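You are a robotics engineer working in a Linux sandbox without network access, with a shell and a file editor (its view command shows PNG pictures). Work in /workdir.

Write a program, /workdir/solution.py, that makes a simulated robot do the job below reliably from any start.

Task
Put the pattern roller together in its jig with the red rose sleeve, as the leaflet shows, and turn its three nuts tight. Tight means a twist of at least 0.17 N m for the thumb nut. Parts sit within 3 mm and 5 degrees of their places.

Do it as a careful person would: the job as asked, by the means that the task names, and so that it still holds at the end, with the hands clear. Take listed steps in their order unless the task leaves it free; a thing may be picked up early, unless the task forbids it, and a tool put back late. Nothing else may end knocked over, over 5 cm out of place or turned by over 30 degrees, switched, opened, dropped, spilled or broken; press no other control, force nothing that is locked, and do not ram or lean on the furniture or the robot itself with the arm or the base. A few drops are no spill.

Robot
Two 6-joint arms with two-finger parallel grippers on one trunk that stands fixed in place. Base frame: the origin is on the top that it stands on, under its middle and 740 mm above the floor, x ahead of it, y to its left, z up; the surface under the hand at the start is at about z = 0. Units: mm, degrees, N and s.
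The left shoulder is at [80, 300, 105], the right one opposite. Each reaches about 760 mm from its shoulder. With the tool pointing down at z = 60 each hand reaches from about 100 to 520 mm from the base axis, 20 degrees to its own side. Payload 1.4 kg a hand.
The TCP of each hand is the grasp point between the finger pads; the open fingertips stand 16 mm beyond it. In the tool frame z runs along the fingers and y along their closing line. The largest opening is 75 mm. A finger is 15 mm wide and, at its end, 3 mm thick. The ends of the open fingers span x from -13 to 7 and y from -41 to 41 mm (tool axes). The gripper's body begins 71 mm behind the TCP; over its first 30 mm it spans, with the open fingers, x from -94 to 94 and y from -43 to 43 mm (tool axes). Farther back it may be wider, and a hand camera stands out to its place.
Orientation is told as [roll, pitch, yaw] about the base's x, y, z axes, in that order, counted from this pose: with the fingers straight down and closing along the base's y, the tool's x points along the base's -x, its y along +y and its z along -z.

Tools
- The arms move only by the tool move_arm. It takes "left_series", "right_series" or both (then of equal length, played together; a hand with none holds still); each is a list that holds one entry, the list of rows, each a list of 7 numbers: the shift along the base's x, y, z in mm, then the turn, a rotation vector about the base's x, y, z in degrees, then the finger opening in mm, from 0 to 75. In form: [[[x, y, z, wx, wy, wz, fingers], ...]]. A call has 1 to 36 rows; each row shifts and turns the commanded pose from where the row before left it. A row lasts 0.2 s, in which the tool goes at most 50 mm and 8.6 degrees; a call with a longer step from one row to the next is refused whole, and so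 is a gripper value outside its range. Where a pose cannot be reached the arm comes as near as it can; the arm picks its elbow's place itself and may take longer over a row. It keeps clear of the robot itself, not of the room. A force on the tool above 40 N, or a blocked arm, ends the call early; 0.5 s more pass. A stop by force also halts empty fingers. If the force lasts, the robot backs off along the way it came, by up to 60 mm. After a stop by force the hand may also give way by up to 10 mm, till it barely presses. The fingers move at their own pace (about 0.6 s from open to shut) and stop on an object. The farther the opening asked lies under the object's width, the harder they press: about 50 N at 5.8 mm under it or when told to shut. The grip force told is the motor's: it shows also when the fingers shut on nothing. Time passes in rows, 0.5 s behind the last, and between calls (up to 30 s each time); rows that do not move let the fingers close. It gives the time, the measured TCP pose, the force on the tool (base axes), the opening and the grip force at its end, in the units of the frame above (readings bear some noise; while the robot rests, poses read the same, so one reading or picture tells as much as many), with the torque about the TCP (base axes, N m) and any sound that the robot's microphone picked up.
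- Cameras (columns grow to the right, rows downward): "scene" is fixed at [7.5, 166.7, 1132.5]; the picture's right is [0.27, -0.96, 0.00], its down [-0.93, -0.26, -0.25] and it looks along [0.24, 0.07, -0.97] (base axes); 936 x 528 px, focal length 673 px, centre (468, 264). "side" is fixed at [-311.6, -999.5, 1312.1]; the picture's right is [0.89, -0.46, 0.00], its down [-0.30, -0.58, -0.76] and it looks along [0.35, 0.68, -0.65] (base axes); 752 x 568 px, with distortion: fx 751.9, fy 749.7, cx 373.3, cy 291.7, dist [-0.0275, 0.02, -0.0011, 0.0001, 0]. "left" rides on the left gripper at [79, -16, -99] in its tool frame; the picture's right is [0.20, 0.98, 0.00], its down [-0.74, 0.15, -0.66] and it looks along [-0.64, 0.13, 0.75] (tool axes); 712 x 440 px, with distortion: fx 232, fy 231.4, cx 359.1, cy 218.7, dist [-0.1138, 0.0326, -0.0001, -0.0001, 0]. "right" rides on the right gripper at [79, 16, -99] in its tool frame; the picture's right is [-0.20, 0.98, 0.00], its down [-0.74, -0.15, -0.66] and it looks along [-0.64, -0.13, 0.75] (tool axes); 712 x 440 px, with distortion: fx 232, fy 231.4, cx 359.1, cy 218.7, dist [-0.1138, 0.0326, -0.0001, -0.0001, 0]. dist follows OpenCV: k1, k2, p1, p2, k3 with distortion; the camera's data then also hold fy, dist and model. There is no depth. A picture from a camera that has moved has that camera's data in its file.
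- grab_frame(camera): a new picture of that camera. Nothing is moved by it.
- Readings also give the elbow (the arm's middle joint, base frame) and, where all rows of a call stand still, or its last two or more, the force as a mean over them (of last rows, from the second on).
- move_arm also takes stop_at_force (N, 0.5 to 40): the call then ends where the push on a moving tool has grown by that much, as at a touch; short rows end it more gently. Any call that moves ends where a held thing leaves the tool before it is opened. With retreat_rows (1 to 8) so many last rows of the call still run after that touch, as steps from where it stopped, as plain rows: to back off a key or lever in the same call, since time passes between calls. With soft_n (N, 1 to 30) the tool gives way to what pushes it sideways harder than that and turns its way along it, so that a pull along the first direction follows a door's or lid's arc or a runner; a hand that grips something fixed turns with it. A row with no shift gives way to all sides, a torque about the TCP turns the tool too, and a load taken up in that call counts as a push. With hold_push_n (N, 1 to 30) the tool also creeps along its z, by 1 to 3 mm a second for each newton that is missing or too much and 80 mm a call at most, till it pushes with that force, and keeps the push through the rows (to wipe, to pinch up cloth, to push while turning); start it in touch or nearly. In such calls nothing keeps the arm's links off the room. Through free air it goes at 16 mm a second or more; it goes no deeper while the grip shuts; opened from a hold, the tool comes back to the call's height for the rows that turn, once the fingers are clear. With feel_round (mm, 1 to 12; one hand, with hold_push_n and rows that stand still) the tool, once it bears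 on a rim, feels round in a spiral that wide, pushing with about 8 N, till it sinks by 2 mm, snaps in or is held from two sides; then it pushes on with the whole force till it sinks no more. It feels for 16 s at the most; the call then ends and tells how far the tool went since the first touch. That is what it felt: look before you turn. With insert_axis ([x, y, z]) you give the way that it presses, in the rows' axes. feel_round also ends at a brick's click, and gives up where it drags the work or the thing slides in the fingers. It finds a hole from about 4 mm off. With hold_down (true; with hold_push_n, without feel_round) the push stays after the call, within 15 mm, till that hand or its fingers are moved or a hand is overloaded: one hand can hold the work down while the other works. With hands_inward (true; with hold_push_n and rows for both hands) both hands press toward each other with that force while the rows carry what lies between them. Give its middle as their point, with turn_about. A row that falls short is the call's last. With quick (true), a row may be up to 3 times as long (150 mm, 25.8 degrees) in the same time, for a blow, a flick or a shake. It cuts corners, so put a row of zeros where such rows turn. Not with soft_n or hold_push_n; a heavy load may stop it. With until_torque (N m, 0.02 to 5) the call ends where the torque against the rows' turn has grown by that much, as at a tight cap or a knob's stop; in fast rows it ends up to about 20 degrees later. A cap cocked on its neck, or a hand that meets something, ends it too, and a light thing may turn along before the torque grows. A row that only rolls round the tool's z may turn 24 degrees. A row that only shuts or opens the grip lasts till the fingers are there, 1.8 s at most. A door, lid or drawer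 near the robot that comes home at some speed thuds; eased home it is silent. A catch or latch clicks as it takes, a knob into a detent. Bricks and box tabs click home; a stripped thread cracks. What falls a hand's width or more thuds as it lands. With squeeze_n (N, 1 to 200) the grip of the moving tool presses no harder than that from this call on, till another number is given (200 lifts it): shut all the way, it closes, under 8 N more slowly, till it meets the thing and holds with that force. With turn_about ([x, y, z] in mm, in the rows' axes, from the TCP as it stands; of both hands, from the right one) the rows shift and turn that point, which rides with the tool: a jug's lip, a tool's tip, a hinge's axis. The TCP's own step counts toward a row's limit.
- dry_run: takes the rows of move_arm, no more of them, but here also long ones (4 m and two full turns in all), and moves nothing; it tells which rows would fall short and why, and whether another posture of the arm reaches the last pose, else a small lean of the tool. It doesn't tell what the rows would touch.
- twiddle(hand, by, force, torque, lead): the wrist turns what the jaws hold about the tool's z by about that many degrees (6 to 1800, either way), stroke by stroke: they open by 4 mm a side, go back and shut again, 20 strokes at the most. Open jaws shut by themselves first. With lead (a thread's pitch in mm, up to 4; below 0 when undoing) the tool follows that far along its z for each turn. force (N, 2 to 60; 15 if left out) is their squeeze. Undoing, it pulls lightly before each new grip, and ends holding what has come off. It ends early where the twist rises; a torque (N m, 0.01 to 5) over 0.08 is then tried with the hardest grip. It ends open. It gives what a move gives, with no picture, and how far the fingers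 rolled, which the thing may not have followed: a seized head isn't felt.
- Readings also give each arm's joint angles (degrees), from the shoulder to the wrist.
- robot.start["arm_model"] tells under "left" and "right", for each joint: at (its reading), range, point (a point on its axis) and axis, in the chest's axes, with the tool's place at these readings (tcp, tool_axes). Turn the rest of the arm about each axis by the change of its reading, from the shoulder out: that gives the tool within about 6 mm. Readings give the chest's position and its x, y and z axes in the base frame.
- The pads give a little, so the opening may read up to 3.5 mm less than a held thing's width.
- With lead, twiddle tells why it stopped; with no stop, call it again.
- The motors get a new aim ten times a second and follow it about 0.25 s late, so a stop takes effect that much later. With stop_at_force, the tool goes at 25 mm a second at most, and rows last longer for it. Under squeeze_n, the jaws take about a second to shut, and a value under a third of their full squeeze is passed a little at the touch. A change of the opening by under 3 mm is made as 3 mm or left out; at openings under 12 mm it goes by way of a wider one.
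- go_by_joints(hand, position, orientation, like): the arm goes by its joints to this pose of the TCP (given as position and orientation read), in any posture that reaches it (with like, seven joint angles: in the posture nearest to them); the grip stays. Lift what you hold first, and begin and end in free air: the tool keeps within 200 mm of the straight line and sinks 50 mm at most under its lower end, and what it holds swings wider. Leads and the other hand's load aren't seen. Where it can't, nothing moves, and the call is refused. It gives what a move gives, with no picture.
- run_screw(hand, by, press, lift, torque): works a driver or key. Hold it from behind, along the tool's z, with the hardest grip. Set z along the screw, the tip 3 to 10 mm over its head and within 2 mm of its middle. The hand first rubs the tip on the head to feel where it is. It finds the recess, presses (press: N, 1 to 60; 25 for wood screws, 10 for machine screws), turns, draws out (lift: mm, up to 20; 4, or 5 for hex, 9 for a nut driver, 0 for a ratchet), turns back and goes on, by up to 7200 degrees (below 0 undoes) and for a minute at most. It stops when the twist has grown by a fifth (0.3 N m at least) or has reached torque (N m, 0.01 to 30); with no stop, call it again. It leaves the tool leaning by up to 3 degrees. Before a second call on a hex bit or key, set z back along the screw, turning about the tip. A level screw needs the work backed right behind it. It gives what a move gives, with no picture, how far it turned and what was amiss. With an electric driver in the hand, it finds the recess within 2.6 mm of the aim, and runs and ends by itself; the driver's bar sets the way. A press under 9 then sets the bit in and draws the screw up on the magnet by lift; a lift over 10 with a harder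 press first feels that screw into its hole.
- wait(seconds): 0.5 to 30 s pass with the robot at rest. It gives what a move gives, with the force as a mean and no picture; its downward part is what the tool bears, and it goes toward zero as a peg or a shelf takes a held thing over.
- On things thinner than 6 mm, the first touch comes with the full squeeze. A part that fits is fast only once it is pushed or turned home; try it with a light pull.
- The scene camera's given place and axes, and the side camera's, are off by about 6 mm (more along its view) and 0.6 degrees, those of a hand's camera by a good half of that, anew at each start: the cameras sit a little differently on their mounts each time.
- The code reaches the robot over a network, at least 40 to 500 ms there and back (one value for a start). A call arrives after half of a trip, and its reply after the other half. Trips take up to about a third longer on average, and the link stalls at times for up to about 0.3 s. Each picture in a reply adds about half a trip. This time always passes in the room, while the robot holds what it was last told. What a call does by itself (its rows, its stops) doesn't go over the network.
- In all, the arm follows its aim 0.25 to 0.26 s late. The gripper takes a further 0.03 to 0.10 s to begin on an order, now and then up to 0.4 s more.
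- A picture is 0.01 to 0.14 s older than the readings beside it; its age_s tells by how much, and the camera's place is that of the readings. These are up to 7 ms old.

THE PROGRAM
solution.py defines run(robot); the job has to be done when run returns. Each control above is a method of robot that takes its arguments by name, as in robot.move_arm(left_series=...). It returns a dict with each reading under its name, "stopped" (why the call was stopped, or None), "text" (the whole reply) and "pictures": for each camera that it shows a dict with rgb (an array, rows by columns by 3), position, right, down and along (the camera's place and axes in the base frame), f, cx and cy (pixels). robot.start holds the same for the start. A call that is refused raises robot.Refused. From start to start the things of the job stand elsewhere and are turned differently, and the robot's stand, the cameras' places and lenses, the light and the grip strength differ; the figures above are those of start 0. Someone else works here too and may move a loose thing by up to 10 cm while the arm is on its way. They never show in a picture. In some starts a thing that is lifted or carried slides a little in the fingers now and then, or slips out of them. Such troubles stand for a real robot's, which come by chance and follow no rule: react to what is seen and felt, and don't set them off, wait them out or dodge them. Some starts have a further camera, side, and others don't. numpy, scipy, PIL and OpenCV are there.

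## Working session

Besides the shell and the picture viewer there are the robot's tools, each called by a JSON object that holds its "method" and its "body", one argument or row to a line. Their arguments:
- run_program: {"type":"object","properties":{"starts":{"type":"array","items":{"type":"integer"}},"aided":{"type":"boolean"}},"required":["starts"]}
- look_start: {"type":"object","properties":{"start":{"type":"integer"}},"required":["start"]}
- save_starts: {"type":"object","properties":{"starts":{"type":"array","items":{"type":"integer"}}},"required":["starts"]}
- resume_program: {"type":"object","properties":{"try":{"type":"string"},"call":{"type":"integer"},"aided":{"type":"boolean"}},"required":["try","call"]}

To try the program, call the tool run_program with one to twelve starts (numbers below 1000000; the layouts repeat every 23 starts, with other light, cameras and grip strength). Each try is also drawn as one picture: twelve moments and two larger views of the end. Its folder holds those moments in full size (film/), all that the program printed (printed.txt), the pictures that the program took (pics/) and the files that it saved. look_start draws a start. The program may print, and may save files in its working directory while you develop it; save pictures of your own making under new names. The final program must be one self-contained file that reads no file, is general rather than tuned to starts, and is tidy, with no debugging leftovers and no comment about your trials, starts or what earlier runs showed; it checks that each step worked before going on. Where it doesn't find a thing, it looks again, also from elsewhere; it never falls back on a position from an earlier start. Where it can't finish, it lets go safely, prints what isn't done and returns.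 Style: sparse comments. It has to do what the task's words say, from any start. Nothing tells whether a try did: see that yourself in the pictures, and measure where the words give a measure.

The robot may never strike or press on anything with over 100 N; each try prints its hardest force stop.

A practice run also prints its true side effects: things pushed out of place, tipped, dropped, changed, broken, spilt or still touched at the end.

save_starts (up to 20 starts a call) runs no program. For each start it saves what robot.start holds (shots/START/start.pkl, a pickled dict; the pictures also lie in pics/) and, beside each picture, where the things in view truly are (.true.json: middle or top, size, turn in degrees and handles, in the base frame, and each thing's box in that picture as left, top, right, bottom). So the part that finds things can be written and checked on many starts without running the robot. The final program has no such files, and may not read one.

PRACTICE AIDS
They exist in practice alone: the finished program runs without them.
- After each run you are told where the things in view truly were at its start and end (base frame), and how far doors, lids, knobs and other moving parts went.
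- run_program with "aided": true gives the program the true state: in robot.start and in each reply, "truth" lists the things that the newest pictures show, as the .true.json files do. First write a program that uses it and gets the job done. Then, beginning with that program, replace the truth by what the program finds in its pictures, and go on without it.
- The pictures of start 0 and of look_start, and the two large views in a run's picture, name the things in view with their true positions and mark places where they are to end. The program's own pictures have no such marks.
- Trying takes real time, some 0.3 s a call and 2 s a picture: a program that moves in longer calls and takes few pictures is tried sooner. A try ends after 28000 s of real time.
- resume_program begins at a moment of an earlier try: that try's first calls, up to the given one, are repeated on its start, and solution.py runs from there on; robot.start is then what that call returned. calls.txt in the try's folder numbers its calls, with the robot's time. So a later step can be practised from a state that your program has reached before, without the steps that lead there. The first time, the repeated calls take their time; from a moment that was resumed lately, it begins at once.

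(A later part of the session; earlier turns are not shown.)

```bash
cd /workdir; cat src/d_see.py src/e_find.py
```

```text
# ---------------------------------------------------------------- pictures and outlines

GREEN, ANY, METAL, BRASS = range(4)


def given_pose(picture):
    u, _, v = np.linalg.svd(np.c_[picture["right"], picture["down"], picture["along"]])
    return pose(u @ v, picture["position"])


class View:
    """A picture, its lens, the camera's pose, and a mask of what the hand hides."""

    def __init__(self, picture, camera):
        self.image = picture["rgb"].astype(np.float32)
        self.size = np.array(self.image.shape[1::-1])
        self.focal = np.array([picture["f"], picture.get("fy", picture["f"])])
        self.centre = np.array([picture["cx"], picture["cy"]])
        self.distortion = np.array(picture.get("dist", np.zeros(5)), float)
        self.camera = camera
        self.hidden = np.zeros(self.image.shape[:2], np.uint8)

    def project(self, points):
        """Pixels of points; those outside the lens's field land far off the picture."""
        local = (points - self.camera[:3, 3]) @ self.camera[:3, :3]
        x, y = np.moveaxis(local[..., :2] / np.maximum(local[..., 2:], 1), -1, 0)
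        k1, k2, p1, p2, k3 = self.distortion
        r = np.minimum(x * x + y * y, 5)
        radial = 1 + r * (k1 + r * (k2 + r * k3))
        return np.stack([x * radial + 2 * p1 * x * y + p2 * (r + 2 * x * x),
                         y * radial + p1 * (r + 2 * y * y) + 2 * p2 * x * y], -1) * self.focal + self.centre

    def shows(self, pixels, hidden=None):
        inside = ((pixels > 3) & (pixels < self.size - 4)).all(-1)
        column, row = np.moveaxis(np.clip(pixels + .5, 0, self.size - 1).astype(int), -1, 0)
        return inside & ((self.hidden if hidden is None else hidden)[row, column] == 0)

    def quality(self, points):
        """From 0 to 1: how well the table at these points is seen, from near and from above."""
        sight = self.camera[:3, 3] - points
        distance = norm(sight)
        steep = np.clip((sight[..., 2] / distance - .4) / .4, 0, 1)
        return self.shows(self.project(points)) * steep * np.minimum(330 / distance, 1) ** 2

    def cover(self, clouds, margin=2):
        """The hand's mask with the hulls of these point clouds added."""
        mask = np.zeros_like(self.hidden)
        for points in clouds:
            ahead = points[(points - self.camera[:3, 3]) @ self.camera[:3, 2] > 5]
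            if len(ahead):
                pixels = np.clip(self.project(ahead), -3000, 3000).astype(np.int32)
                cv2.fillConvexPoly(mask, cv2.convexHull(pixels), 1)
        return self.hidden | cv2.dilate(mask, np.ones((2 * margin + 1,) * 2, np.uint8))

    def mask(self, thing, things):
        """What hides a thing: the hand, and all that stands in front of it."""
        eye = self.camera[:3, 3]
        return self.cover([other.points for other in things if other is not thing
                           and other.points[:, 2].max() > thing.middle[2]
                           and norm(other.middle - eye) < norm(thing.middle - eye)])

    def edges(self, outline, T, hidden=None):
        """The outline's samples in sight at pose T, their pixels, and outward normals there."""
        samples = outline(apply(inverse(T), self.camera[:3, 3]))
        points = apply(T, samples[:, :3])
        pixels = self.project(points)
        along, out = (self.project(points + .2 * samples[:, k:k + 3] @ T[:3, :3].T) - pixels for k in (3, 6))
        normals = unit(along) @ [[0, 1], [-1, 0]]
        normals *= np.where((normals * out).sum(1) < 0, -1, 1)[:, None]
        seen = self.shows(pixels, hidden)
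        return samples[seen], pixels[seen], normals[seen]


def sample(image, pixels):
    flat = pixels.reshape(-1, pixels.shape[-2] if pixels.ndim > 2 else 1, 2).astype(np.float32)
    values = np.concatenate([cv2.remap(image, flat[k:k + 30000], None, cv2.INTER_LINEAR,
                                       borderMode=cv2.BORDER_REPLICATE) for k in range(0, len(flat), 30000)])
    return values.reshape(pixels.shape[:-1] + image.shape[2:])


def contrast(inner, outer, sort):
    change = (inner - outer) / ((inner + outer).mean(-1, keepdims=True) / 2 + 20)
    yellow, beside = ((c[..., 1] - c[..., 2]) / (c[..., 1] + c[..., 2] + 30) for c in (inner, outer))
    return np.choose(sort.astype(int), [change[..., 1] - change[..., 0], .6 * norm(change), .8 * change[..., 2],
                                        .2 * norm(change) + 1.5 * (yellow - beside)])


def trace(image, pixels, normals, sorts, reach):
    """How far along each normal the nearest clear edge lies, and how clear it is."""
    steps = np.arange(-reach - 1.5, reach + 1.6, .5)
    across, aside = pixels[:, None] + normals[:, None] * steps[:, None], (normals @ [[0, 1], [-1, 0]])[:, None]
    colours = sum(sample(image, across + k * aside) for k in (-1, 0, 1)) / 3
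    inner, outer, steps = colours[:, :-4], colours[:, 4:], steps[3:-3]
    strength = contrast(inner, outer, sorts[:, None])
    slope = strength * ((inner + outer).mean(-1) / 2 + 20)
    left, here, right = slope[:, :-2], slope[:, 1:-1], slope[:, 2:]
    strength = np.maximum(strength[:, 1:-1], 0) * (here >= left) * (here > right)
    best = np.arange(len(pixels)), (np.sqrt(strength) * np.exp(-.5 * (steps / reach) ** 2)).argmax(1)
    between = .5 * (left - right)[best] / np.minimum((left - 2 * here + right)[best], -1e-6)
    return steps[best[1]] + .5 * np.clip(between, -.5, .5), strength[best]


@dataclass
class Fit:
    """Of the total of samples in sight, count lie on an edge."""
    pose: np.ndarray
    information: np.ndarray
    count: int = 0
    total: int = 0

    @property
    def share(self):
        return self.count / max(self.total, 1)


def fit(views, outline, place, spread, reaches=(8, 5, 3, 2, 2), masks=None):
    """Moves an outline, by the numbers that place turns into a pose, onto the pictures' edges."""
    x, prior = np.zeros(len(spread)), np.diag(np.array(spread, float) ** -2)
    for reach in reaches:
        found, strengths, trust = [], [], []
        for view, hidden in zip(views, masks or [None] * len(views)):
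            samples, pixels, normals = view.edges(outline, place(x), hidden)
            if len(samples):
                offsets, strength = trace(view.image, pixels, normals, samples[:, 9], reach)
                found.append((view, samples[:, :3], normals, (pixels * normals).sum(1) + offsets))
                strengths = np.r_[strengths, strength]
                trust = np.r_[trust, np.clip(strength / .2, 0, 1) ** 2 * samples[:, 10]]
        if len(trust) < 8:
            return Fit(place(x), prior)

        def misses(x):
            T = place(x)
            return np.concatenate([(view.project(apply(T, points)) * normals).sum(1) - goal
                                   for view, points, normals, goal in found])

        J = jacobian(misses, x)[1]
        for scale in reach / np.array([1, 2, 3.5, 3.5]):
            miss = misses(x)
            weight = trust / (1 + (miss / scale) ** 2) ** 2 / (reach / 2) ** 2
            information = J.T @ (J * weight[:, None]) + prior
            x = x - np.linalg.solve(information, J.T @ (weight * miss) + prior @ x)
    met = (np.abs(misses(x)) < 1) & (strengths > .06)
    return Fit(place(x), information, int(met.sum()), len(met))


def edge(points, along, out, sort=ANY, weight=1.):
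    """Outline samples: place, direction, the way out of the thing, sort of contrast, weight."""
    ones = np.ones((len(points), 1))
    return np.hstack([points, ones * along, ones * out, ones * [sort, weight]])


def segment(a, b, out, gap=3., **look):
    a, b = np.array(a, float), np.array(b, float)
    return edge(np.linspace(a, b, 3 + int(norm(b - a) / gap))[1:-1], unit(b - a), out, **look)


def ring(centre, radius, angles, outward=1, **look):
    out = np.c_[cos(angles), sin(angles), 0 * angles]
    return edge(centre + radius * out, np.cross(UP, out), outward * out, **look)


def flanks(foot, rims, eye, **look):
    """The two lines at which the eye grazes a cone between two rims."""
    (r0, z0), (r1, z1) = rims
    eye, slope = eye - foot, (r0 - r1) / (z1 - z0)
    graze = (r0 - slope * (eye[2] - z0)) / max(norm(eye[:2]), 1e-6)
    if abs(graze) > .9:
        return []
    angles = bearing(eye) + np.degrees(np.arccos(graze)) * np.array([1, -1])
    return [segment(foot + r0 * out + z0 * UP, foot + r1 * out + z1 * UP, out, **look)
            for out in np.c_[cos(angles), sin(angles), [0, 0]]]


def slab(x, y, low, high, eye, **look):
    """The silhouette of a flat box seen from above."""
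    sides = []
    for s in (1, -1):
        z = low if s * eye[0] > x else high
        sides.append(segment([s * x, -y, z], [s * x, y, z], [s, 0, 0], 3, **look))
        z = low if s * eye[1] > y else high
        sides.append(segment([-x, s * y, z], [x, s * y, z], [0, s, 0], 1.5, **look))
    return sides


def jig_outline(eye):
    """The board, the frame's base and its rods."""
    parts = slab(18.16, 85, 15.6, BED, eye, sort=GREEN) + slab(*BOARD_SIZE, BOARD, BOARD, eye, weight=.4)
    for foot in np.outer(RODS, [0, 1, 0]):
        parts += flanks(foot, ((3, 124), (3, 137)), eye, gap=1.5) + flanks(foot, ((5, 50), (5, 117)), eye, weight=.6)
        parts.append(ring(foot + 138.5 * UP, 3.06, bearing(foot - eye) + np.linspace(-52, 52, 5), sort=METAL))
    return np.vstack(parts)


def top_outline(eye):
    """The side plate on the frame, and where its green ends at the studs."""
    studs = []
    for foot in np.outer(RODS, [0, 1, 0]):
        studs += flanks(foot, ((3, PLATE_TOP + 3), (3, TIPS - .5)), eye, gap=1., sort=GREEN)
        studs.append(ring(foot + 138.5 * UP, 3.06, bearing(foot - eye) + np.linspace(-70, 70, 11), sort=GREEN))
    studs = np.vstack(studs)
    studs[:, 6:9] *= -1
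    return np.vstack(slab(*PLATE_SIZE[:2], SHOULDERS, PLATE_TOP, eye, sort=GREEN, weight=.5) + [studs])


def turned_outline(kind, eye):
    """Flanks, rims and bore of a turned part, as far as the part itself doesn't hide them."""
    foot, rims = np.zeros(3), kind.profile
    around = np.linspace(0, 360, int(12 + kind.width), endpoint=False)
    parts = [line for pair in zip(rims, rims[1:]) if pair[1][1] > pair[0][1] + 2
             for line in flanks(foot, pair, eye, gap=min(4, kind.height / 8))]
    ledges = [max(a, b) for a, b in zip(rims, rims[1:]) if a[1] == b[1]]
    parts += [ring(z * UP, radius, around) for radius, z in (rims[0], rims[-1], *ledges)]
    if not 0 < eye[2] < kind.height:
        parts.append(ring(kind.height * (eye[2] > 0) * UP, kind.bore, around[::2], -1))
    samples = np.vstack(parts)
    radii, heights = np.transpose(rims)

    def covered(ways):
        sight = samples[:, None, :3] + unit(eye - samples[:, None, :3]) * ways[:, None]
        return (np.interp(sight[..., 2], heights, radii, left=0, right=0) - norm(sight[..., :2]) > .35).any(1)

    if kind is NUT:
        samples[~covered(-np.geomspace(1, 24, 8)) & (norm(samples[:, :2]) > 5), 9] = BRASS
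    return samples[~covered(np.geomspace(2, 110, 12))]


def plate_outline(eye):
    x, y, z = PLATE_SIZE
    holes = [ring(np.array([0, rod, z]), HOLE, np.arange(0., 360, 30), -1, weight=.7) for rod in RODS]
    return np.vstack(slab(x, y, 0, z, eye, sort=GREEN) + holes)


def outline_of(kind):
    return plate_outline if kind is PLATE else lambda eye: turned_outline(kind, eye)


def likeliest(view, outline, poses, hidden=None):
    """Of some poses near the first, the one at which the outline lies on the clearest edges."""
    samples, _, normals = view.edges(outline, poses[0], hidden)
    if len(samples) < 8:
        return poses[0]
    poses, blurred = np.array(poses), cv2.GaussianBlur(view.image, (0, 0), 1.2)
    pixels = view.project(samples[:, :3] @ poses[:, :3, :3].transpose(0, 2, 1) + poses[:, None, :3, 3])
    strength = contrast(sample(blurred, pixels - 2 * normals), sample(blurred, pixels + 2 * normals), samples[:, 9])
    return poses[((np.clip(strength, -.3, .35) * view.shows(pixels, hidden)) @ samples[:, 10]).argmax()]


def aim_at_jig(view, span):
    """Turns the view's camera, by up to span degrees, to where the jig's outline fits best."""
    samples, pixels, normals = view.edges(lambda eye: jig_outline(eye)[::3], np.eye(4))
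    if len(samples) < 30:
        return
    blurred, eye = cv2.GaussianBlur(view.image, (0, 0), 1.5), view.camera[:3, 3]
    for reach, pitch in ((span, 1.), (1., .4)):
        angles = np.arange(-reach, reach + .01, pitch)
        rolls = np.linspace(-.6, .6, 3 + 2 * int(reach / 3)) * reach
        turns = Rotation.from_rotvec(np.array(list(product(angles, angles, rolls))) @ view.camera[:3, :3].T,
                                     degrees=True).as_matrix()
        pixels = view.project((samples[:, :3] - eye) @ turns + eye)
        strength = contrast(sample(blurred, pixels - 2.5 * normals), sample(blurred, pixels + 2.5 * normals),
                            samples[:, 9])
        score = (np.clip(strength, -.3, .4) * view.shows(pixels)) @ samples[:, 10]
        view.camera = pose(turns[score.argmax()] @ view.camera[:3, :3], eye)


# ---------------------------------------------------------------- finding things

CELL = 2.
WORK_AREA = (-330, 194), (-400, 390)


def grid(xs, ys, cell=CELL):
    X, Y = np.meshgrid(np.arange(*xs, cell), np.arange(*ys, cell))
    return np.stack([X, Y, 0 * X], -1)


def peaks(score, count):
    tops = np.argwhere(score == cv2.dilate(score, np.ones((11, 11), np.uint8)))
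    return [tuple(cell) for cell in tops[np.argsort(-score[tuple(tops.T)])[:count]]]


def outside(kind, angle, side=0):
    """A square of cells that tell how far they lie outside a part, or one side of it, stretched out at this angle."""
    length = 2 * PLATE_SIZE[1] if kind is PLATE else kind.height
    half = (length / 2 + 18) // CELL * CELL
    along, across, _ = (grid((-half, half + 1), (-half, half + 1)) @ rot("z", angle)).transpose(2, 0, 1)
    radii, heights = np.transpose(kind.profile or [(kind.width / 2, 0)])
    beyond = np.maximum(np.abs(along) - length / 2, np.abs(across) - np.interp(along + length / 2, heights, radii))
    return np.where(side * across < 0, 99, beyond)


def rim_match(edges, beyond, blur):
    """How well edges, given as doubled angles, follow a shape's rim if it is laid on each cell."""
    down, across = np.gradient(beyond)
    rim = np.exp(-.5 * (beyond / blur) ** 2)
    kernel = rim / rim.sum() * np.exp(2j * np.arctan2(down, across))
    return cv2.filter2D(edges.real, -1, kernel.real) + cv2.filter2D(edges.imag, -1, kernel.imag)


def locate_camera(view, span):
    """Puts the view's camera where the jig says it is."""
    aim_at_jig(view, span)
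    for reaches in ((8, 5, 3, 2, 2), (4, 3, 2, 2)):
        found = fit([view], jig_outline, nudge, [8, 8, 8, 3, 3, 3], reaches)
        view.camera = inverse(found.pose) @ view.camera
    return found


def find_jig(view):
    """Where the jig stands in the frame that the view's camera is told in, if the view shows it."""
    points, given = grid((100, 560), (-50, 700)) + BED * UP, view.camera
    pixels = view.project(points)
    colours = sample(view.image, pixels)
    green = np.clip((colours[..., 1] - colours[..., 0]) / (colours.mean(-1) + 20), 0, .2) * view.shows(pixels)
    beyond = outside(PLATE, 90)
    inner, outer = beyond < 0, (beyond > 2) & (beyond < 14)
    share, place = .65, None
    for cell in peaks(cv2.filter2D(green, -1, inner / inner.sum() - outer / outer.sum()), 4):
        view.camera = shift(*BED * UP - points[cell]) @ given
        found = locate_camera(view, 6)
        say(' jig', points[cell], found.count, round(found.share, 2), given[:3, 3] - view.camera[:3, 3])  #D
        if found.share > share and found.count > 200:
            share, place = found.share, (given[:3, 3] - view.camera[:3, 3]) * [1, 1, 0]
    return place


def hue(logs):
    return logs[..., [0, 2]] - logs[..., 1:2]


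def refit(thing, view, hidden, reach=6.):
    """Fits a part that rests on something anew, near where it is thought to be."""
    outline, T = outline_of(thing.kind), thing.pose
    offsets = sorted(product(np.arange(-reach, reach + .1, 1.5), repeat=2), key=norm)
    T = likeliest(view, outline, [shift(x, y) @ T for x, y in offsets], hidden)
    middle = apply(T, [0, 0, thing.kind.height / 2])
    tipped, across = abs(T[2, 2]) < .98, unit(np.cross(UP, T[:3, 2]))
    play = [3, 3, 1, 4 if tipped or thing.kind is PLATE else .01, 2 if tipped else .01]
    return fit([view], outline, lambda x: shift(*x[:3]) @ about(middle, UP * x[3] + across * x[4]) @ T,
               play, (4, 3, 2, 2), [hidden])


def floor_at(points):
    return BOARD * (np.abs(points[..., :2]) < BOARD_SIZE).all(-1)


def bedded(thing):
    """A lying part as it rests where it is, perhaps with one end on the jig's board."""
    across = unit(np.cross(UP, thing.pose[:3, 2]))
    tipped = [Thing(thing.kind, about(thing.middle, angle * across) @ thing.pose) for angle in range(-18, 19, 2)]
    return min((Thing(thing.kind, raised(part.pose, (floor_at(part.points) - part.points[:, 2]).max()))
                for part in tipped), key=lambda part: part.middle[2])


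def relief(view, T):
    """How uneven the top of a nut at this pose looks; it is flat unless the collar is up."""
    rings = [ring(NUT.height * UP, radius, np.arange(0., 360, 10))[:, :3] for radius in np.arange(5.5, 9.6, .5)]
    light = np.log(sample(view.image, view.project(apply(T, rings)))[..., :2].mean(-1) + 20)
    return np.median(np.abs(light[4:] + light[:-4] - 2 * light[2:-2]).max(0))


def refit_any_way(nut, view, hidden):
    """A nut that fell may have come to rest any way up, or leaning on something."""
    found = refit(nut, view, hidden)
    middle = Thing(NUT, found.pose).middle
    poses = [shift(*middle[:2], floor_at(middle)) @ spin(yaw) @ resting(NUT, tip) for tip in (0, 40, 90, 125, 150, 180)
             for yaw in range(0, 360, 30 if tip % 180 else 360)]
    fits = [found] + [refit(Thing(NUT, T), view, hidden, 4.5) for T in poses if T[:3, 2] @ found.pose[:3, 2] < .95]
    best = max(fits, key=lambda other: other.share + .08 * (other is found))
    upright, inverted = (pick(fits, key=lambda other: lean(other.pose)) for pick in (min, max))
    say('  anyway', round(found.share, 2), round(lean(found.pose)), round(best.share, 2), round(lean(best.pose)), 'up', round(upright.share, 2), 'down', round(inverted.share, 2), 'relief', round(relief(view, upright.pose), 2))  #D
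    if best is upright or best is inverted:
        return upright if upright.share - inverted.share > relief(view, upright.pose) + .03 else inverted
    return best


class Survey:
    """Finds loose parts in views from many sides, by laying the pictures onto level planes."""

    def __init__(self, views, earlier, misses):
        self.views, self.earlier, self.misses = views, earlier, misses
        self.things = [thing for thing in earlier if thing.mounted]
        self.points, self.planes = grid(*WORK_AREA), {}

    def plane(self, height):
        """Mean colour (as logarithms) and mean edge direction (as a doubled angle) at this height."""
        if height not in self.planes:
            points, colour, edges, total = self.points + height * UP, 0, 0, 1e-3
            for view in self.views:
                clear = view.shows(view.project(points), view.cover([thing.points for thing in self.things], 1))
                weight = cv2.erode((view.quality(points) * clear).astype(np.float32), None)
                logs = np.log(sample(view.image, view.project(points)) + 10)
                tensor = ((cv2.Sobel(logs, -1, 1, 0) + 1j * cv2.Sobel(logs, -1, 0, 1)) ** 2).sum(-1)
                edges += weight * tensor / (np.abs(tensor) + .5)
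                colour += weight[..., None] * logs
                total += weight
            colour = colour / total[..., None]
            colour[total < .1] = np.median(colour[total > .1], 0)
            self.planes[height] = colour, edges / (total + .3)
        return self.planes[height]

    def standing(self, kind):
        """A standing part shows as two circles at the height of its top."""
        edges, radii = self.plane(kind.height)[1], norm(grid((-30, 31), (-30, 31)))
        score = sum(rim_match(edges, radii - radius, 1.3) for radius in (kind.profile[-1][0], kind.bore)) / 2
        return [Thing(kind, shift(*self.points[cell])) for cell in peaks(score, 8) if score[cell] > .25]

    def stretched(self, kind, T, count):
        """A part that lies with its length along x at pose T shows by its outline and colour."""
        colour, edges = self.plane(round(T[2, 3] + 7 if kind is PLATE else kind.width / 2))
        angles = np.arange(0, 180 if kind.reversible or kind is PLATE else 360, 5)
        unlike = np.clip(norm((hue(colour) - kind.hue) * [1, .55]) - .1, 0, .3).astype(np.float32)
        scores = []
        for angle in angles:
            inner = outside(kind, angle) < -2
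            sides = [rim_match(edges, outside(kind, angle, side), 1.8) for side in (1, -1)]
            scores.append(np.minimum(*sides) - 1.5 * cv2.filter2D(unlike, -1, inner / inner.sum()))
        solids = packed([*FURNITURE, leaflet([]), *(s for thing in self.things for s in thing.solids())])
        free = np.array([distances(solids, row + 10 * UP) > 3 for row in self.points])
        return [Thing(kind, pose(rot("z", angles[np.argmax([score[cell] for score in scores])]), self.points[cell]) @ T)
                for cell in peaks(np.max(scores, 0) - 9 * ~free, count)]

    def plausible(self, thing):
        """Has it the right colour, and room to be there?"""
        inner = thing.middle + .6 * (thing.points - thing.middle)
        if any(distances(packed(other.solids()), inner).min() < 1 for other in self.things):
            return False
        if distances(packed(FURNITURE), thing.middle[None])[0] < 3:
            return False
        colours = [sample(view.image, pixels[view.shows(pixels)]) for view in self.nearest(thing, 6)
                   for pixels in [view.project(inner)] if view.shows(pixels).any()]
        if not colours:
            return False
        off = (np.median(hue(np.log(np.vstack(colours) + 10)), 0) - thing.kind.hue) * [1, .55]
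        say('   hue', thing.kind.name, thing.middle, off.round(2).tolist())  #D
        wooden = {CORE: .16, HANDLE: .19} if lean(thing.pose) < 45 else {}
        return norm(off) < {**wooden, NUT: .5}.get(thing.kind, .32)

    def nearest(self, thing, count):
        views = [view for view in self.views if view.quality(thing.middle) > .05]
        return sorted(views, key=lambda view: -view.quality(thing.middle))[:count]

    def rated(self, thing):
        """The part as fitted in the best views of it, and how much of its outline they show."""
        fits = [refit(thing, view, view.mask(thing, self.things), 3) for view in self.nearest(thing, 5)]
        fits = sorted(fits, key=lambda found: -found.share * min(found.count, 50))[:max(2, len(fits) - 2)]
        if not fits:
            return thing, 0
        say('   rated', thing.kind.name, thing.middle, round(lean(thing.pose)), np.array([f.share for f in fits]), [f.count for f in fits])  #D
        doubts = sum(norm(miss - thing.middle) < 15 for miss in self.misses) * (lean(thing.pose) > 45)
        return Thing(thing.kind, fits[0].pose), np.mean([found.share for found in fits]) - .05 * doubts

    def likeliest(self, things):
        rated = [self.rated(thing) for thing in things if self.plausible(thing)]
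        thing, share = max(rated, key=lambda pair: pair[1], default=(None, 0))
        return thing if thing and share > (.75 if thing.kind is NUT else .56) else None

    def find_plate(self):
        plate = self.likeliest(thing for height in (REST_HEIGHT, 0)
                               for thing in self.stretched(PLATE, pose(rot("z", 90), height * UP), 3))
        if plate:
            holes = apply(plate.pose, [[0, RODS[1], PLATE.height], [0, -RODS[1], PLATE.height]])
            light = sum(np.log(sample(view.image, pixels)[:, 1] + 10) * view.shows(pixels).all()
                        for view in self.nearest(plate, 6) for pixels in [view.project(holes)])
            say('   holes', light)  #D
            plate.pose = plate.pose @ spin(180 * (light[0] > light[1]))
        return plate

    def find_standing(self, kind):
        if kind is PLATE:
            return self.find_plate()
        return self.likeliest(self.standing(kind) + [thing for thing in self.earlier if thing.kind is kind
                                                     and not thing.mounted and thing.points[:, 2].min() < BED])

    def find_fallen(self, kind):
        """From afar, a fallen nut is no more than a yellow spot; it counts as upright till it is seen close."""
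        if kind is not NUT:
            return None if kind is PLATE else self.likeliest(map(bedded, self.stretched(kind, resting(kind, 90), 12)))
        radii = norm(grid((-24, 25), (-24, 25)))
        inner, outer = radii < 9, np.abs(radii - 20) < 4
        low, high = (cv2.filter2D(hue(self.plane(floor + 9)[0])[..., 1], -1, outer / outer.sum() - inner / inner.sum())
                     for floor in (0, BOARD))
        score = np.where(floor_at(self.points), high, low)
        spots = [self.points[cell][:2] for cell in peaks(score, 16) if score[cell] > .2]
        spots.sort(key=lambda spot: sum(norm(spot - miss[:2]) < 15 for miss in self.misses))
        say('   spots', [(self.points[c][:2], score[c].round(2)) for c in peaks(score, 16)])  #D
        return next(filter(self.plausible, (Thing(NUT, shift(*spot, floor_at(spot))) for spot in spots)), None)

    def find(self, kinds):
        """Adds one thing for each of the kinds; gives back the kinds that it didn't find."""
        for search in (self.find_standing, self.find_fallen):
            missing, self.planes = [], {}
            for kind in kinds:
                thing = search(kind)
                self.things += [thing] if thing else []
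                missing += [] if thing else [kind]
            kinds = missing
        return kinds
```

```bash
cd /workdir; cat src/f_arm.py src/f_scout.py src/g_wind.py
```

```text
# ---------------------------------------------------------------- moving the arm

def read_pose(reply):
    R = Rotation.from_euler("xyz", reply["left_orientation"], degrees=True).as_matrix()
    return pose(R @ DOWN, reply["left_position"])


class Arm:
    """The left arm, moved by true poses."""

    def __init__(self, robot, model):
        self.robot, self.model = robot, model
        self.reply, self.reading = robot.start, read_pose(robot.start)
        self.opening, self.verdicts = 75., {}
        self.camera_offset = robot.start["pictures"]["left"]["position"] - (self.reading @ MOUNT)[:3, 3]

    @property
    def q(self):
        return solve_chain(self.reading)

    @property
    def pose(self):
        return self.model.tool(self.q)

    @property
    def width(self):
        return self.reply["left_grip_width"]

    def play(self, steps, **options):
        """Runs the steps; tells why they were stopped, if they were."""
        rows = [[*map(float, x), float(self.opening)] for x in steps]
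        for k in range(0, len(rows), 36):
            try:
                self.reply = self.robot.move_arm(left_series=[rows[k:k + 36]], **options)
            except self.robot.Refused as refusal:
                raise Trouble(f"a move was refused: {refusal}") from None
            self.reading = read_pose(self.reply)
            if self.reply["stopped"]:
                status('    stop', self)  #D
                break
        return self.reply["stopped"]

    def steps(self, curve, pace, turn=7.):
        """Cuts a curve of joint vectors, given over 0 to 1, into rows."""
        count = 1
        for _ in range(20):
            joints = [curve(k) for k in np.linspace(0, 1, count + 1)]
            if min(map(leeway, joints[1:])) < 0:
                raise Trouble("a pose is out of the arm's reach")
            poses = [chain(q)[0] for q in joints]
            rows = np.array([step(a, b) for a, b in zip(poses, poses[1:])])
            excess = max(norm(rows[:, :3]).max() / pace, norm(rows[:, 3:]).max() / turn)
            if excess <= 1:
                return list(rows)
            count = min(max(count + 1, int(count * excess)), 400)
        raise Trouble("the arm would have to jump")

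    def reaches(self, T):
        """Close to its own body, asks the robot whether the arm can go a little beyond this pose."""
        q = self.model.joints(shift(*3 * unit((self.model.shoulder - T[:3, 3]) * [1, 1, 0])) @ T)
        if q is None or own_gap(q) > 10:
            return True
        key = tuple(q.round())
        if key not in self.verdicts:
            poses = [chain(joints)[0] for joints in np.linspace(self.q, q, 10)]
            rows = [[*map(float, step(a, b)), 40.] for a, b in zip(poses, poses[1:])]
            self.verdicts[key] = f" {len(rows)} (" not in self.robot.dry_run(left_series=[rows])["text"]
        return self.verdicts[key]

    def glide(self, goal, pace=15., **options):
        """Goes in a straight line."""
        start, whole = self.pose, step(self.pose, goal)
        return self.play(self.steps(lambda k: self.model.joints(stepped(start, k * whole)), pace), **options)

    def settle(self, goal, within=.3):
        """Takes out what the soft joints leave of a move."""
        for _ in range(4):
            miss = step(self.pose, goal)
            if max(norm(miss[:3]), norm(miss[3:])) < within or self.glide(goal):
                break

    def probe(self, goal, pace, force):
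        """Goes down till something is in the way; tells by how much it stopped short."""
        short = np.inf
        for _ in range(4):
            if not self.glide(goal, pace, stop_at_force=force):
                return 0.
            before, short = short, self.pose[2, 3] - goal[2, 3]
            if short < 2 or short > before - 1:
                break
        return short

    def lift(self, height):
        T = raised(self.pose, height)
        self.glide(self.model.within_reach(T, T[:3, 3]) @ T, 8)

    def swing(self, route):
        """Goes through some joint vectors. If it is stopped, it backs off the way it came."""
        rows = []
        for a, b in zip([self.q, *route], route):
            rows += self.steps(lambda k: a + k * (b - a), 24.) + [np.zeros(6)]
        passed = list(accumulate(rows, stepped, initial=self.reading))
        if self.play(rows):
            here = np.argmin([norm(step(self.reading, T)) for T in passed])
            a, b = self.q, solve_chain(passed[max(here - 2, 0)])
            self.play(self.steps(lambda k: a + k * (b - a), 12.))
            raise Trouble("the arm was stopped on its way")

    def travel(self, space, goal):
        if leeway(goal) < 0:
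            raise Trouble("a pose is out of the arm's reach")
        self.swing(space.route(self.q, goal))

    def fingers(self, opening, **options):
        self.opening = opening
        self.play([np.zeros(6)] * 2, **options)

    def look(self):
        picture = self.robot.grab_frame(camera="left")["pictures"]["left"]
        self.reading = shift(*-self.camera_offset) @ given_pose(picture) @ inverse(MOUNT)
        T = self.pose
        view = View(picture, T @ self.model.mount)
        body = np.array(list(product((-94, 8), (-60, 60), (-62, -95))))
        fingers = [finger(round(self.width), side) for side in (1, -1)]
        view.hidden = view.cover([apply(T, points) for points in [body, *fingers]], 5)
        return view


# ---------------------------------------------------------------- looking round

class Scout:
    """Finds the jig, learns the arm's errors from it, and surveys the table."""

    def __init__(self, robot):
        self.model = ArmModel(np.eye(4))
        self.arm = Arm(robot, self.model)
        self.things, self.rest, self.misses = [], [], []
        self.lens, self.lookouts = None, []
        self.chance = np.random.default_rng(1)

    def orient(self):
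        arm, model = self.arm, self.model
        x, y, z = arm.pose[:3, 3]
        arm.glide(tool_pose([x, y, max(z, 150)], bearing(-arm.pose[:, 0]), 6))
        arm.glide(tool_pose([x, y, 235], bearing([x, y] - SHOULDER[:2]), 27))
        for heading, reach in ((5, 200), (-20, 200), (30, 200), (5, 260), (45, 230)):
            arm.swing([model.joints(tool_pose(SHOULDER + rot("z", heading) @ [reach, 0, 125], heading, 18))])
            self.lens = arm.look()
            place = find_jig(self.lens)
            if place is not None:
                model.given_frame = shift(*-place)
                model.set(model.x)
                return
        raise Trouble("can't find the jig")

    def overhead(self):
        return Space(self.model, [leaflet(self.things)], 75, floor=TIPS)

    def find_lookouts(self):
        """Postures high over all the parts, from which the hand's camera looks at the table."""
        above = self.overhead()
        postures = self.chance.uniform([-95, -25, 60, 62, 60, -112], [80, 30, 115, 86, 120, 112], (5000, 6))
        self.lookouts = np.array([q for q in postures if above.clearance(q) > 25])

    def sees(self, q, points):
        self.lens.camera = self.model.tool(q) @ self.model.mount
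        return self.lens.quality(points)

    def tour(self, postures, span=0):
        """Takes a picture from each posture; with a span, each one also teaches the arm's model."""
        views, postures = [], list(postures)
        while postures:
            q = postures.pop(int(norm((np.array(postures) - self.arm.q) * SWAY).argmin()))
            self.arm.travel(self.overhead(), q)
            views.append(self.arm.look())
            if span:
                found = locate_camera(views[-1], span if len(self.model.sightings) < 3 else 3)
                say('cal', found.count, round(found.share, 2), step(np.eye(4), self.arm.pose @ self.model.mount @ inverse(views[-1].camera)))  #D
                if found.share > .6 and found.count > 150:
                    self.model.learn(self.arm.q, views[-1].camera, found.information)
                else:
                    views.pop()
        return views

    def calibrate(self):
        self.find_lookouts()
        marks = np.array([*product((-50, 50), (-115, 115), [BED]), *product([0], RODS, [TIPS])])
        postures = np.array([q for q in self.lookouts if self.sees(q, marks).min() > .05])
        if len(postures) < 10:
            raise Trouble("can't get the jig into view")
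        views, chosen = [], [norm((postures - self.arm.q) * SWAY).argmin()]
        for count in (9, 4, 4):
            for _ in range(count):
                chosen.append(norm((postures[:, None] - postures[chosen]) * SWAY).min(1).argmax())
            views += self.tour(postures[chosen[-count - (not views):]], 8)
            if len(views) >= 8:
                say('views', len(self.lookouts), len(postures), self.model.x)  #D
                return views
        raise Trouble("can't make out the jig")

    def look_round(self, views):
        """Adds views till all of the work area is well seen from several sides."""
        points = np.vstack([grid(*WORK_AREA, 40).reshape(-1, 3) + z * UP for z in (0, 90)])
        points = points[distances(packed(robot_solids(self.model.frame)), points) > 30]
        seen = np.zeros(len(points)) + sum(view.quality(points) for view in views)
        postures, chosen = self.chance.permutation(self.lookouts)[:700], []
        quality = np.array([self.sees(q, points) for q in postures])
        for _ in range(8):
            gains = (np.exp(-seen) - np.exp(-seen - quality)).mean(1)
            if gains.max() < .012 and len(chosen) >= 4:
                break
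            chosen.append(postures[gains.argmax()])
            seen += quality[gains.argmax()]
            quality[norm((postures - chosen[-1]) * SWAY) < 30] = 0
        return [*views, *self.tour(chosen)]

    def survey(self, views=(), hoped=None):
        """Finds all loose parts anew. A part that is hoped to be on the frame is looked for there first."""
        for _ in range(2):
            views = self.look_round(views)
            survey, kinds = Survey(views, self.things, self.misses), list(KIT)
            if hoped and survey.rated(hoped)[1] > .55:
                survey.things.append(hoped)
            for thing in survey.things:
                kinds.remove(thing.kind)
            if set(survey.find(kinds)) <= {SPARE}:
                break
        self.things = survey.things
        say('survey', len(views), *(f'{t.kind.name.split()[1][:2]}{t.middle.round()}/{lean(t.pose):.0f}' for t in self.things))  #D
        for thing in self.things:
            if thing.kind is PLATE and abs(thing.pose[2, 3] - REST_HEIGHT) < 6:
                self.rest = [solid(thing.pose @ shift(y=y), (30, 6), -REST_HEIGHT, 0) for y in (45, -45)]


# ---------------------------------------------------------------- turning a nut

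NUT_PERCH, NUT_GRIP = 132.5, 148.
TIGHT = .23


class Winder:
    """Turns a nut about its stud, stroke by stroke. Headings count from straight out from the shoulder."""

    def __init__(self, arm, space, seat):
        self.arm, self.model = arm, arm.model
        self.centre = np.r_[seat[:2, 3], seat[2, 3] + NUT_GRIP - PLATE_TOP]
        self.out, self.swing = bearing(self.centre - self.model.shoulder), np.eye(4)
        self.swing = max((self.model.within_reach(self.tool(heading, 2), self.centre - 10 * UP)
                          for heading in range(-110, 111, 55)), key=lean)
        self.first, self.last = (max(takewhile(lambda h: self.free(space, h), range(0, 130 * way, 2 * way)),
                                     key=abs, default=0) for way in (1, -1))
        say(' wind', self.first, self.last, round(lean(self.swing), 1))  #D
        if self.first - self.last < 90:
            raise Trouble("no room to turn the thumb nut")

    def tool(self, heading, rise=0.):
        return self.swing @ tool_pose(self.centre + rise * UP, self.out + heading, 0)

    def free(self, space, heading):
        q = self.model.joints(self.tool(heading))
        return space.clearance(q) > 1 and abs(q[5]) < HIGHEST[5] - 4

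    def turn(self, goal, lead=0., rate=8.3, **options):
        """Turns the hand to this heading, sinking by the lead with each full turn."""
        start = wrap(bearing(self.arm.pose[:, 1]) - 90 - self.out)
        off = step(self.tool(start), self.arm.pose)

        def curve(k):
            turned = k * (goal - start)
            return self.model.joints(stepped(self.tool(start + turned, lead * turned / 360), (1 - k) * off))

        return self.arm.play(self.arm.steps(curve, 20, rate), **options)

    def grip(self, heading, squeeze):
        self.arm.settle(self.tool(heading), .6)
        self.arm.fingers(0, squeeze_n=squeeze)
        if abs(self.arm.width - NUT.width + 1) > 3.5:
            raise Trouble("the thumb nut is not in the fingers")

    def twist(self, heading):
        self.turn(heading)
        return self.arm.reply["left_moment"][2]

    def pull_up(self):
        """Tightens by small steps with a hard grip. Tells whether the twist rose enough over the joints' drag."""
        start = (self.first + self.last) / 2 + 20
        self.turn(start + 12, rate=16, quick=True)
        self.arm.settle(self.tool(start + 12), .6)
        drags = [self.twist(start + k) for k in (9, 6, 3, 0)]
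        self.arm.fingers(0, squeeze_n=200)
        twists = []
        for heading in start - 2.5 * np.arange(1, 13):
            twists.append(self.twist(heading) - np.mean(drags[1:]))
            if len(twists) > 2 and np.mean(twists[-3:]) > TIGHT:
                break
        say('  pull', (np.array(drags) * 100).round(), (np.array(twists) * 100).round(), self.arm.reply['left_finger_force'], self.true())  #D
        held = abs(self.arm.width - NUT.width + 1) < 3.5
        self.arm.fingers(44)
        return held and np.mean(twists[-3:]) > TIGHT - .02

    def run_down(self):
        """The light grip slips before it can harm the thread."""
        if self.arm.probe(self.tool(0), 6, 12) > 3:
            raise Trouble("the hand met something by the thumb nut")
        turned, needed = 0, 360 * (NUT_PERCH - PLATE_TOP) / PITCH
        for _ in range(int(2 * needed / (self.first - self.last))):
            self.turn(self.first, rate=16, quick=True)
            self.grip(self.first, 18)
            stopped = self.turn(self.last, PITCH, until_torque=.12)
            turned += self.first - wrap(bearing(self.arm.pose[:, 1]) - 90 - self.out)
            say('  stroke', round(turned), bool(stopped), self.arm.reply['left_moment'][2], self.arm.reply['left_wrist_force'], self.arm.reply['left_finger_force'], self.true())  #D
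            self.arm.fingers(44)
            if (stopped or turned > needed) and self.pull_up():
                return
        raise Trouble("the thumb nut doesn't get tight")
```

```bash
cd /workdir; cat src/g_hand.py
```

```text
# ---------------------------------------------------------------- taking and setting parts

@dataclass
class Grip:
    """The tool's pose on a part. Some grips serve only to park it, tipped by an angle, for a better one."""
    pose: np.ndarray
    cost: float = 0.
    park: float = None


def grips(kind):
    """The arm lifts a tall part over the rods only with the fingers tilted outward."""
    def at(z, tilt, back=0):
        return tool_pose([0, 0, z], 0, tilt) @ shift(z=-back)

    def by_corner(z, tilt):
        return shift(-np.sign(tilt)) @ at(z, tilt, 16) @ shift(.5 - 7.5 * np.sign(sin(2 * tilt)))

    if kind is PLATE:
        return ([Grip(shift(y=y) @ spin(side) @ at(z, tilt), (tilt + z) / 4) for y in (-15, -20, -25)
                 for z, tilt in ((6, 0), (10, 0), (8, 8), (18, 0), (18, 8)) for side in (90, -90)]
                + [Grip(shift(y=y) @ spin(side) @ at(z, tilt), 14 + abs(y) / 10, 0) for y in (0, -30, 30, -60, 60)
                   for z, tilt in ((18, 0), (20, 25), (20, -25)) for side in (90, -90)])
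    if kind is NUT:
        tilts = (-45, -37, -30, -22, -12, 20, 28, 35, 45)
        centred = ([Grip(at(19, tilt), tilt / 3) for tilt in (0, 6, 12)]
                   + [Grip(at(10.5, tilt, 10), 9 + abs(tilt) / 15, 0) for tilt in tilts])
        return ([Grip(shift(x) @ grip.pose, grip.cost + abs(x) / 2, grip.park)
                 for grip in centred for x in (0, 3.5, -3.5)]
                + [Grip(shift(-5.5 * np.sign(tilt)) @ at(12, tilt, 11), 16, 0) for tilt in tilts]
                + [Grip(by_corner(2.5, tilt), 12, 0) for tilt in (45, 52, -45, -50)]
                + [Grip(by_corner(12, tilt), 20, 90) for tilt in (-135, -140, 142, 146)]
                + [Grip(at(9, side * tilt, 11), 22, 90) for tilt in (70, 90, 110) for side in (1, -1)]
                + [Grip(at(-4, 180), 28, 180)]
                + [Grip(by_corner(12, side * tilt), 29, 180) for tilt in (165, 152, 140) for side in (1, -1)])
    heights = [kind.height - depth for depth in ((38, 22) if kind is HANDLE else (14, 6))]
    return ([Grip(at(z, tilt), (tilt - 20) / 8 + k) for k, z in enumerate(heights) for tilt in (20, 26, 32, 38)]
            + [Grip(at(heights[0], tilt), 10, 0) for tilt in (8, -5, -20, 46, 54)]
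            + [Grip(at(kind.height - 6, tilt, back), 12 + back / 3, 0) for tilt in (8, 20) for back in (0, 6)]
            + [Grip(at(z, tilt, 6), 11 + z / 50, 0) for z in (58, 76) for tilt in (60, 50, -60)]
            + [Grip(at(58, tilt, 10), 15, 0) for tilt in (60, -60)]
            + [Grip(at(z, side * tilt, 9), 19 + abs(z - 50) / 10, 90) for z in (50, 35, 65, 20, 80)
               for tilt in (72, 90, 108, 125) for side in (1, -1)])


def turns(kind, pitch):
    """The turns that leave a part as it is."""
    flips = [np.eye(4)] + kind.reversible * [pose(DOWN, kind.height * UP)]
    return [flip @ spin(angle) for flip in flips for angle in range(0, 1 if kind is PLATE else 360, pitch)]


def descents(poses, rise, slant=0.):
    """Tool poses from the work upward, for those poses at which the fingers point down and close level."""
    return [[shift(*z * (UP + slant * (T[2, 0] > .3) * (T[:3, 2] / T[2, 2] - UP))) @ T
             for z in np.linspace(0, rise(T), 4)] for T in poses if abs(T[2, 1]) < .08 and T[2, 2] < -.4]


def ways_to_take(thing, grip):
    top, small = thing.points[:, 2].max(), thing.kind is NUT
    return descents([thing.pose @ turn @ grip for turn in turns(thing.kind, 5 if small else 10)],
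                    lambda T: top - T[2, 3] + 42, .8 * small)


def ways_to_seat(kind, grip, seat, over):
    return descents([seat @ turn @ grip for turn in turns(kind, 5)], lambda T: TIPS + over - seat[2, 3])


class Handler(Scout):
    """Picks parts up, keeps track of how they lie in the fingers, and lets them go."""

    def __init__(self, robot):
        super().__init__(robot)
        self.held, self.hold = None, None
        self.way_out, self.tried = None, []

    def space(self, opening=None, without=None):
        """With no opening given: for the hand as it is, with its load."""
        others = [thing for thing in self.things if thing not in (self.held, without)]
        solids = [leaflet(self.things), *self.rest, *(s for thing in others for s in thing.solids())]
        if self.held and not opening:
            return Space(self.model, solids, self.arm.width, apply(self.hold, surface(self.held.kind)))
        return Space(self.model, solids, opening or self.arm.width)

    def go(self, T):
        self.arm.travel(self.space(), self.model.joints(T))
        self.arm.settle(T, .8)
        if norm(step(self.arm.pose, T)) > 6:
            raise Trouble("the arm stopped short")

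    def best(self, space, paths, enough):
        """The path that is roomiest, least twisted and hasn't failed before, with its cost."""
        def awkward(T):
            q = self.model.joints(T)
            if leeway(q) < 1:
                return np.inf
            return abs(q[5]) / 80 + abs(q[4] - 90) / 40 + 3 * sum(norm(step(T, old)) < 12 for old in self.tried)

        choice = np.inf, None
        for cost, path in sorted(((awkward(path[0]), path) for path in paths), key=lambda pair: pair[0]):
            if cost >= choice[0]:
                break
            needed = max(.3, enough + cost - choice[0])
            room = space.along(path, needed)
            cost += max(enough - room, 0) + 6 * max(3 - room, 0)
            if room > needed and cost < choice[0] and all(map(self.arm.reaches, path)):
                choice = cost, path
        return choice

    def ways_to_park(self, thing, grip, tip):
        """A nut may be let go a little short of the turn; it falls the rest of the way."""
        kind = thing.kind
        spots = grid((-220, 130), (-300, 330), 25).reshape(-1, 3)
        spots = spots[np.abs(norm((spots - self.model.shoulder)[:, :2]) - 320) < 85]
        spots = spots[np.argsort(-distances(self.space(75, thing).solids, spots + 10 * UP))[[0, 2, 5, 10, 20]]]
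        angles = (tip, tip + 10) if kind is NUT and abs(grip[0, 2]) > .6 else (tip,)
        rests = [resting(kind, angle) @ spin(turn) for angle in angles for turn in (0, 180)[:1 + (angle > 0)]]
        top = apply(rests[0], surface(kind))[:, 2].max()
        return descents([shift(*spot) @ spin(yaw) @ rest @ grip for spot in spots for yaw in range(0, 360, 20)
                         for rest in rests], lambda T: top - T[2, 3] + 30)

    def plan(self, thing, seat=None):
        """The best grip, opening and way down that serve both to take the part and to seat or park it."""
        kind, least, choice = thing.kind, np.inf, None
        putting = self.space(kind.width + 7, thing)
        for grip in sorted(grips(kind), key=lambda grip: grip.cost):
            if grip.cost > least - 1:
                break
            if thing.parked and grip.park is not None and grip.park > lean(thing.pose) - 45:
                continue
            for spare in (16, 8):
                cost, path = self.best(self.space(kind.width + spare), ways_to_take(thing, grip.pose), spare / 2 - .5)
                cost += grip.cost + (16 - spare) / 2
                if cost < least:
                    parking = seat is None or grip.park is not None
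                    cost += self.best(putting, self.ways_to_park(thing, grip.pose, grip.park or 0) if parking
                                      else ways_to_seat(kind, grip.pose, seat, 10), 6)[0]
                if cost < least:
                    least, choice = cost, (grip, kind.width + spare, path)
        return least, choice

    def check(self, thing, view):
        """Is the part where it was, and are its tall neighbours? Tells where it is to the millimetre."""
        found = (refit_any_way if thing.kind is NUT else refit)(thing, view, view.mask(thing, self.things))
        say('  check', found.count, found.total, round(found.share, 2), step(thing.pose, found.pose), self.true(thing))  #D
        doubts = sum(norm(miss - thing.middle) < 15 for miss in self.misses)
        if found.share < .55 - .05 * doubts or found.count < 16:
            self.misses.append(thing.middle)
            raise Trouble(f"the {thing.kind.name} is not where it was")
        for other in self.things:
            if other is not thing and not other.mounted and other.middle[2] > 40 \
                    and norm(other.middle - thing.middle) < 180 \
                    and all(norm(miss - other.middle) > 15 for miss in self.misses):
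                seen = refit(other, view, view.mask(other, self.things))
                say('    next', other.kind.name, seen.count, seen.total)  #D
                if seen.total > 60 and seen.share < .3:
                    self.misses.append(other.middle)
                    raise Trouble(f"the {other.kind.name} is not where it was")
        return found.pose

    def take(self, thing, grip, opening, path):
        """Takes the part, unless it turns out to lie another way than the grip was chosen for."""
        arm = self.arm
        say('take', thing.kind.name, thing.pose[:3, 3], 'grip', grip.pose[:3, 3], round(180 - lean(grip.pose)), grip.park, opening, self.model.joints(path[0]), '#', arm.robot.n, 't', arm.reply['time'])  #D
        self.tried.append(path[0])
        thing.pose = path[0] @ inverse(grip.pose)
        arm.fingers(opening)
        self.go(path[-1])
        thing.pose = self.check(thing, arm.look())
        goal = thing.pose @ grip.pose
        if norm(step(path[0], goal)[3:]) > 14:
            return
        self.way_out = shift(*(path[-1] - path[0])[:3, 3]) @ goal
        arm.settle(self.way_out, .8)
        if arm.probe(goal, 8, 12) > 3:
            raise Trouble(f"the hand met something by the {thing.kind.name}")
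        arm.settle(goal, .5)
        arm.fingers(0, squeeze_n=thing.kind.squeeze)
        self.held, self.hold = thing, inverse(arm.pose) @ thing.pose
        self.weigh_up()
        self.back_out()
        self.weigh_up()

    def back_out(self):
        way_out, self.way_out = self.way_out, None
        if way_out is not None:
            self.arm.glide(way_out, 8)

    def gripping(self, kind):
        return -8 < self.arm.width - kind.width < 3

    def weigh_up(self):
        """Measures how the part lies in the fingers, where it may have slid or swivelled; gives the view."""
        held, view, tool = self.held, self.arm.look(), self.arm.pose
        if not self.gripping(held.kind):
            raise Trouble(f"the {held.kind.name} is not in the fingers")
        held.pose = tool @ self.hold
        outline, hidden = outline_of(held.kind), view.mask(held, self.things)
        slips = sorted(product(range(-10, 11, 2), [0], range(-10, 21, 2), [0], range(-20, 21, 4), [0.]), key=norm)
        slipped = likeliest(view, outline, [tool @ nudge(np.array(x)) @ self.hold for x in slips], hidden)
        fits = [fit([view], outline, lambda x: tool @ nudge(x) @ inverse(tool) @ T, [2, 1.5, 2, 1, 2, 1],
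                    (6, 4, 3, 2, 2), [hidden]) for T in (held.pose, slipped)]
        found = fits[fits[1].share > max(fits[0].share + .1, .55)]
        say('  hold', found.count, np.array([f.share for f in fits]) * 100 // 1, step(self.hold, inverse(tool) @ found.pose), 'mid', apply(found.pose, [0, 0, held.kind.height / 2]), round(lean(found.pose), 1), 'w', self.arm.width, self.true(held))  #D
        if found.share > .45 and found.count > 12:
            held.pose, self.hold = found.pose, inverse(tool) @ found.pose
        return view

    def let_go(self):
        arm, thing = self.arm, self.held
        arm.fingers(min(thing.kind.width + 7, 75))
        self.held, self.way_out = None, None
        arm.lift(thing.points[:, 2].max() - arm.pose[2, 3] + 36)

    def find_spot(self, tip, seat):
        """The tool's pose that parks the part where the next grip will be easy."""
        kind, options = self.held.kind, []
        paths = [[raised(T, 3) for T in path] for path in self.ways_to_park(self.held, inverse(self.hold), tip)]
        for _ in range(25):
            cost, path = self.best(self.space(kind.width + 7), paths, 10)
            if path is None:
                break
            onward = self.plan(Thing(kind, settled(kind, path[0] @ self.hold, tip), parked=True), seat)[0]
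            options.append((min(cost + onward, cost + 100), path[0]))
            if onward < (17 if kind is not NUT or not tip else 28):
                break
            paths = [other for other in paths if norm(step(other[0], path[0])) > 25]
        if not options:
            raise Trouble(f"no room to put the {kind.name} down")
        return min(options, key=lambda option: option[0])[1]

    def park(self, tip=0, seat=None):
        """Sets the part down on a free spot."""
        arm, thing = self.arm, self.held
        goal = self.find_spot(tip, seat)
        place = goal @ self.hold
        self.tried.append(goal)
        say(' park', place[:3, 3], tip, round(lean(place)), self.model.joints(goal))  #D
        self.go(raised(goal, 21))
        self.weigh_up()
        self.way_out = raised(place, 21) @ inverse(self.hold)
        arm.settle(self.way_out, .5)
        arm.probe(raised(self.way_out, -26), 3, 5)
        thing.pose, thing.parked = settled(thing.kind, arm.pose @ self.hold, tip), True
        self.let_go()
        self.tried = []

    def plan_among(self, others, thing, seat):
        things, self.things = self.things, [thing, *others]
        plan = self.plan(thing, seat)
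        self.things = things
        return plan

    def move_aside(self, thing, choice, seat=None):
        self.take(thing, *choice)
        if self.held:
            self.park(choice[0].park or 0, seat)

    def make_room(self, thing, seat):
        """Moves a neighbour aside that keeps the hand from this part."""
        others = sorted((other for other in self.things if other is not thing),
                        key=lambda other: norm(other.middle - thing.middle))
        near = [other for other in others[:4] if not other.mounted and other.kind not in (SPARE, PLATE)]
        for count in range(1, len(near) + 1):
            if self.plan_among([other for other in others if other not in near[:count]], thing, seat)[1]:
                choice = self.plan(near[count - 1])[1]
                if choice:
                    return self.move_aside(near[count - 1], choice)
        raise Trouble(f"no way to grip the {thing.kind.name}")

    def fetch(self, kind, seat):
        """Takes a part of this kind in a grip that can seat it, parking it on the way if need be."""
        things = [thing for thing in self.things if thing.kind is kind and not thing.mounted]
        if not things:
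            raise Trouble(f"can't find the {kind.name}")
        for _ in range(8):
            (_, choice), thing = min(((self.plan(thing, seat), thing) for thing in things), key=lambda pair: pair[0][0])
            if choice is None and thing.parked:
                thing.parked = False
            elif choice is None:
                self.make_room(thing, seat)
            elif choice[0].park is None:
                self.take(thing, *choice)
            else:
                self.move_aside(thing, choice, seat)
            if self.held:
                return
            things = [thing]
        raise Trouble(f"can't get a good grip on the {kind.name}")
```

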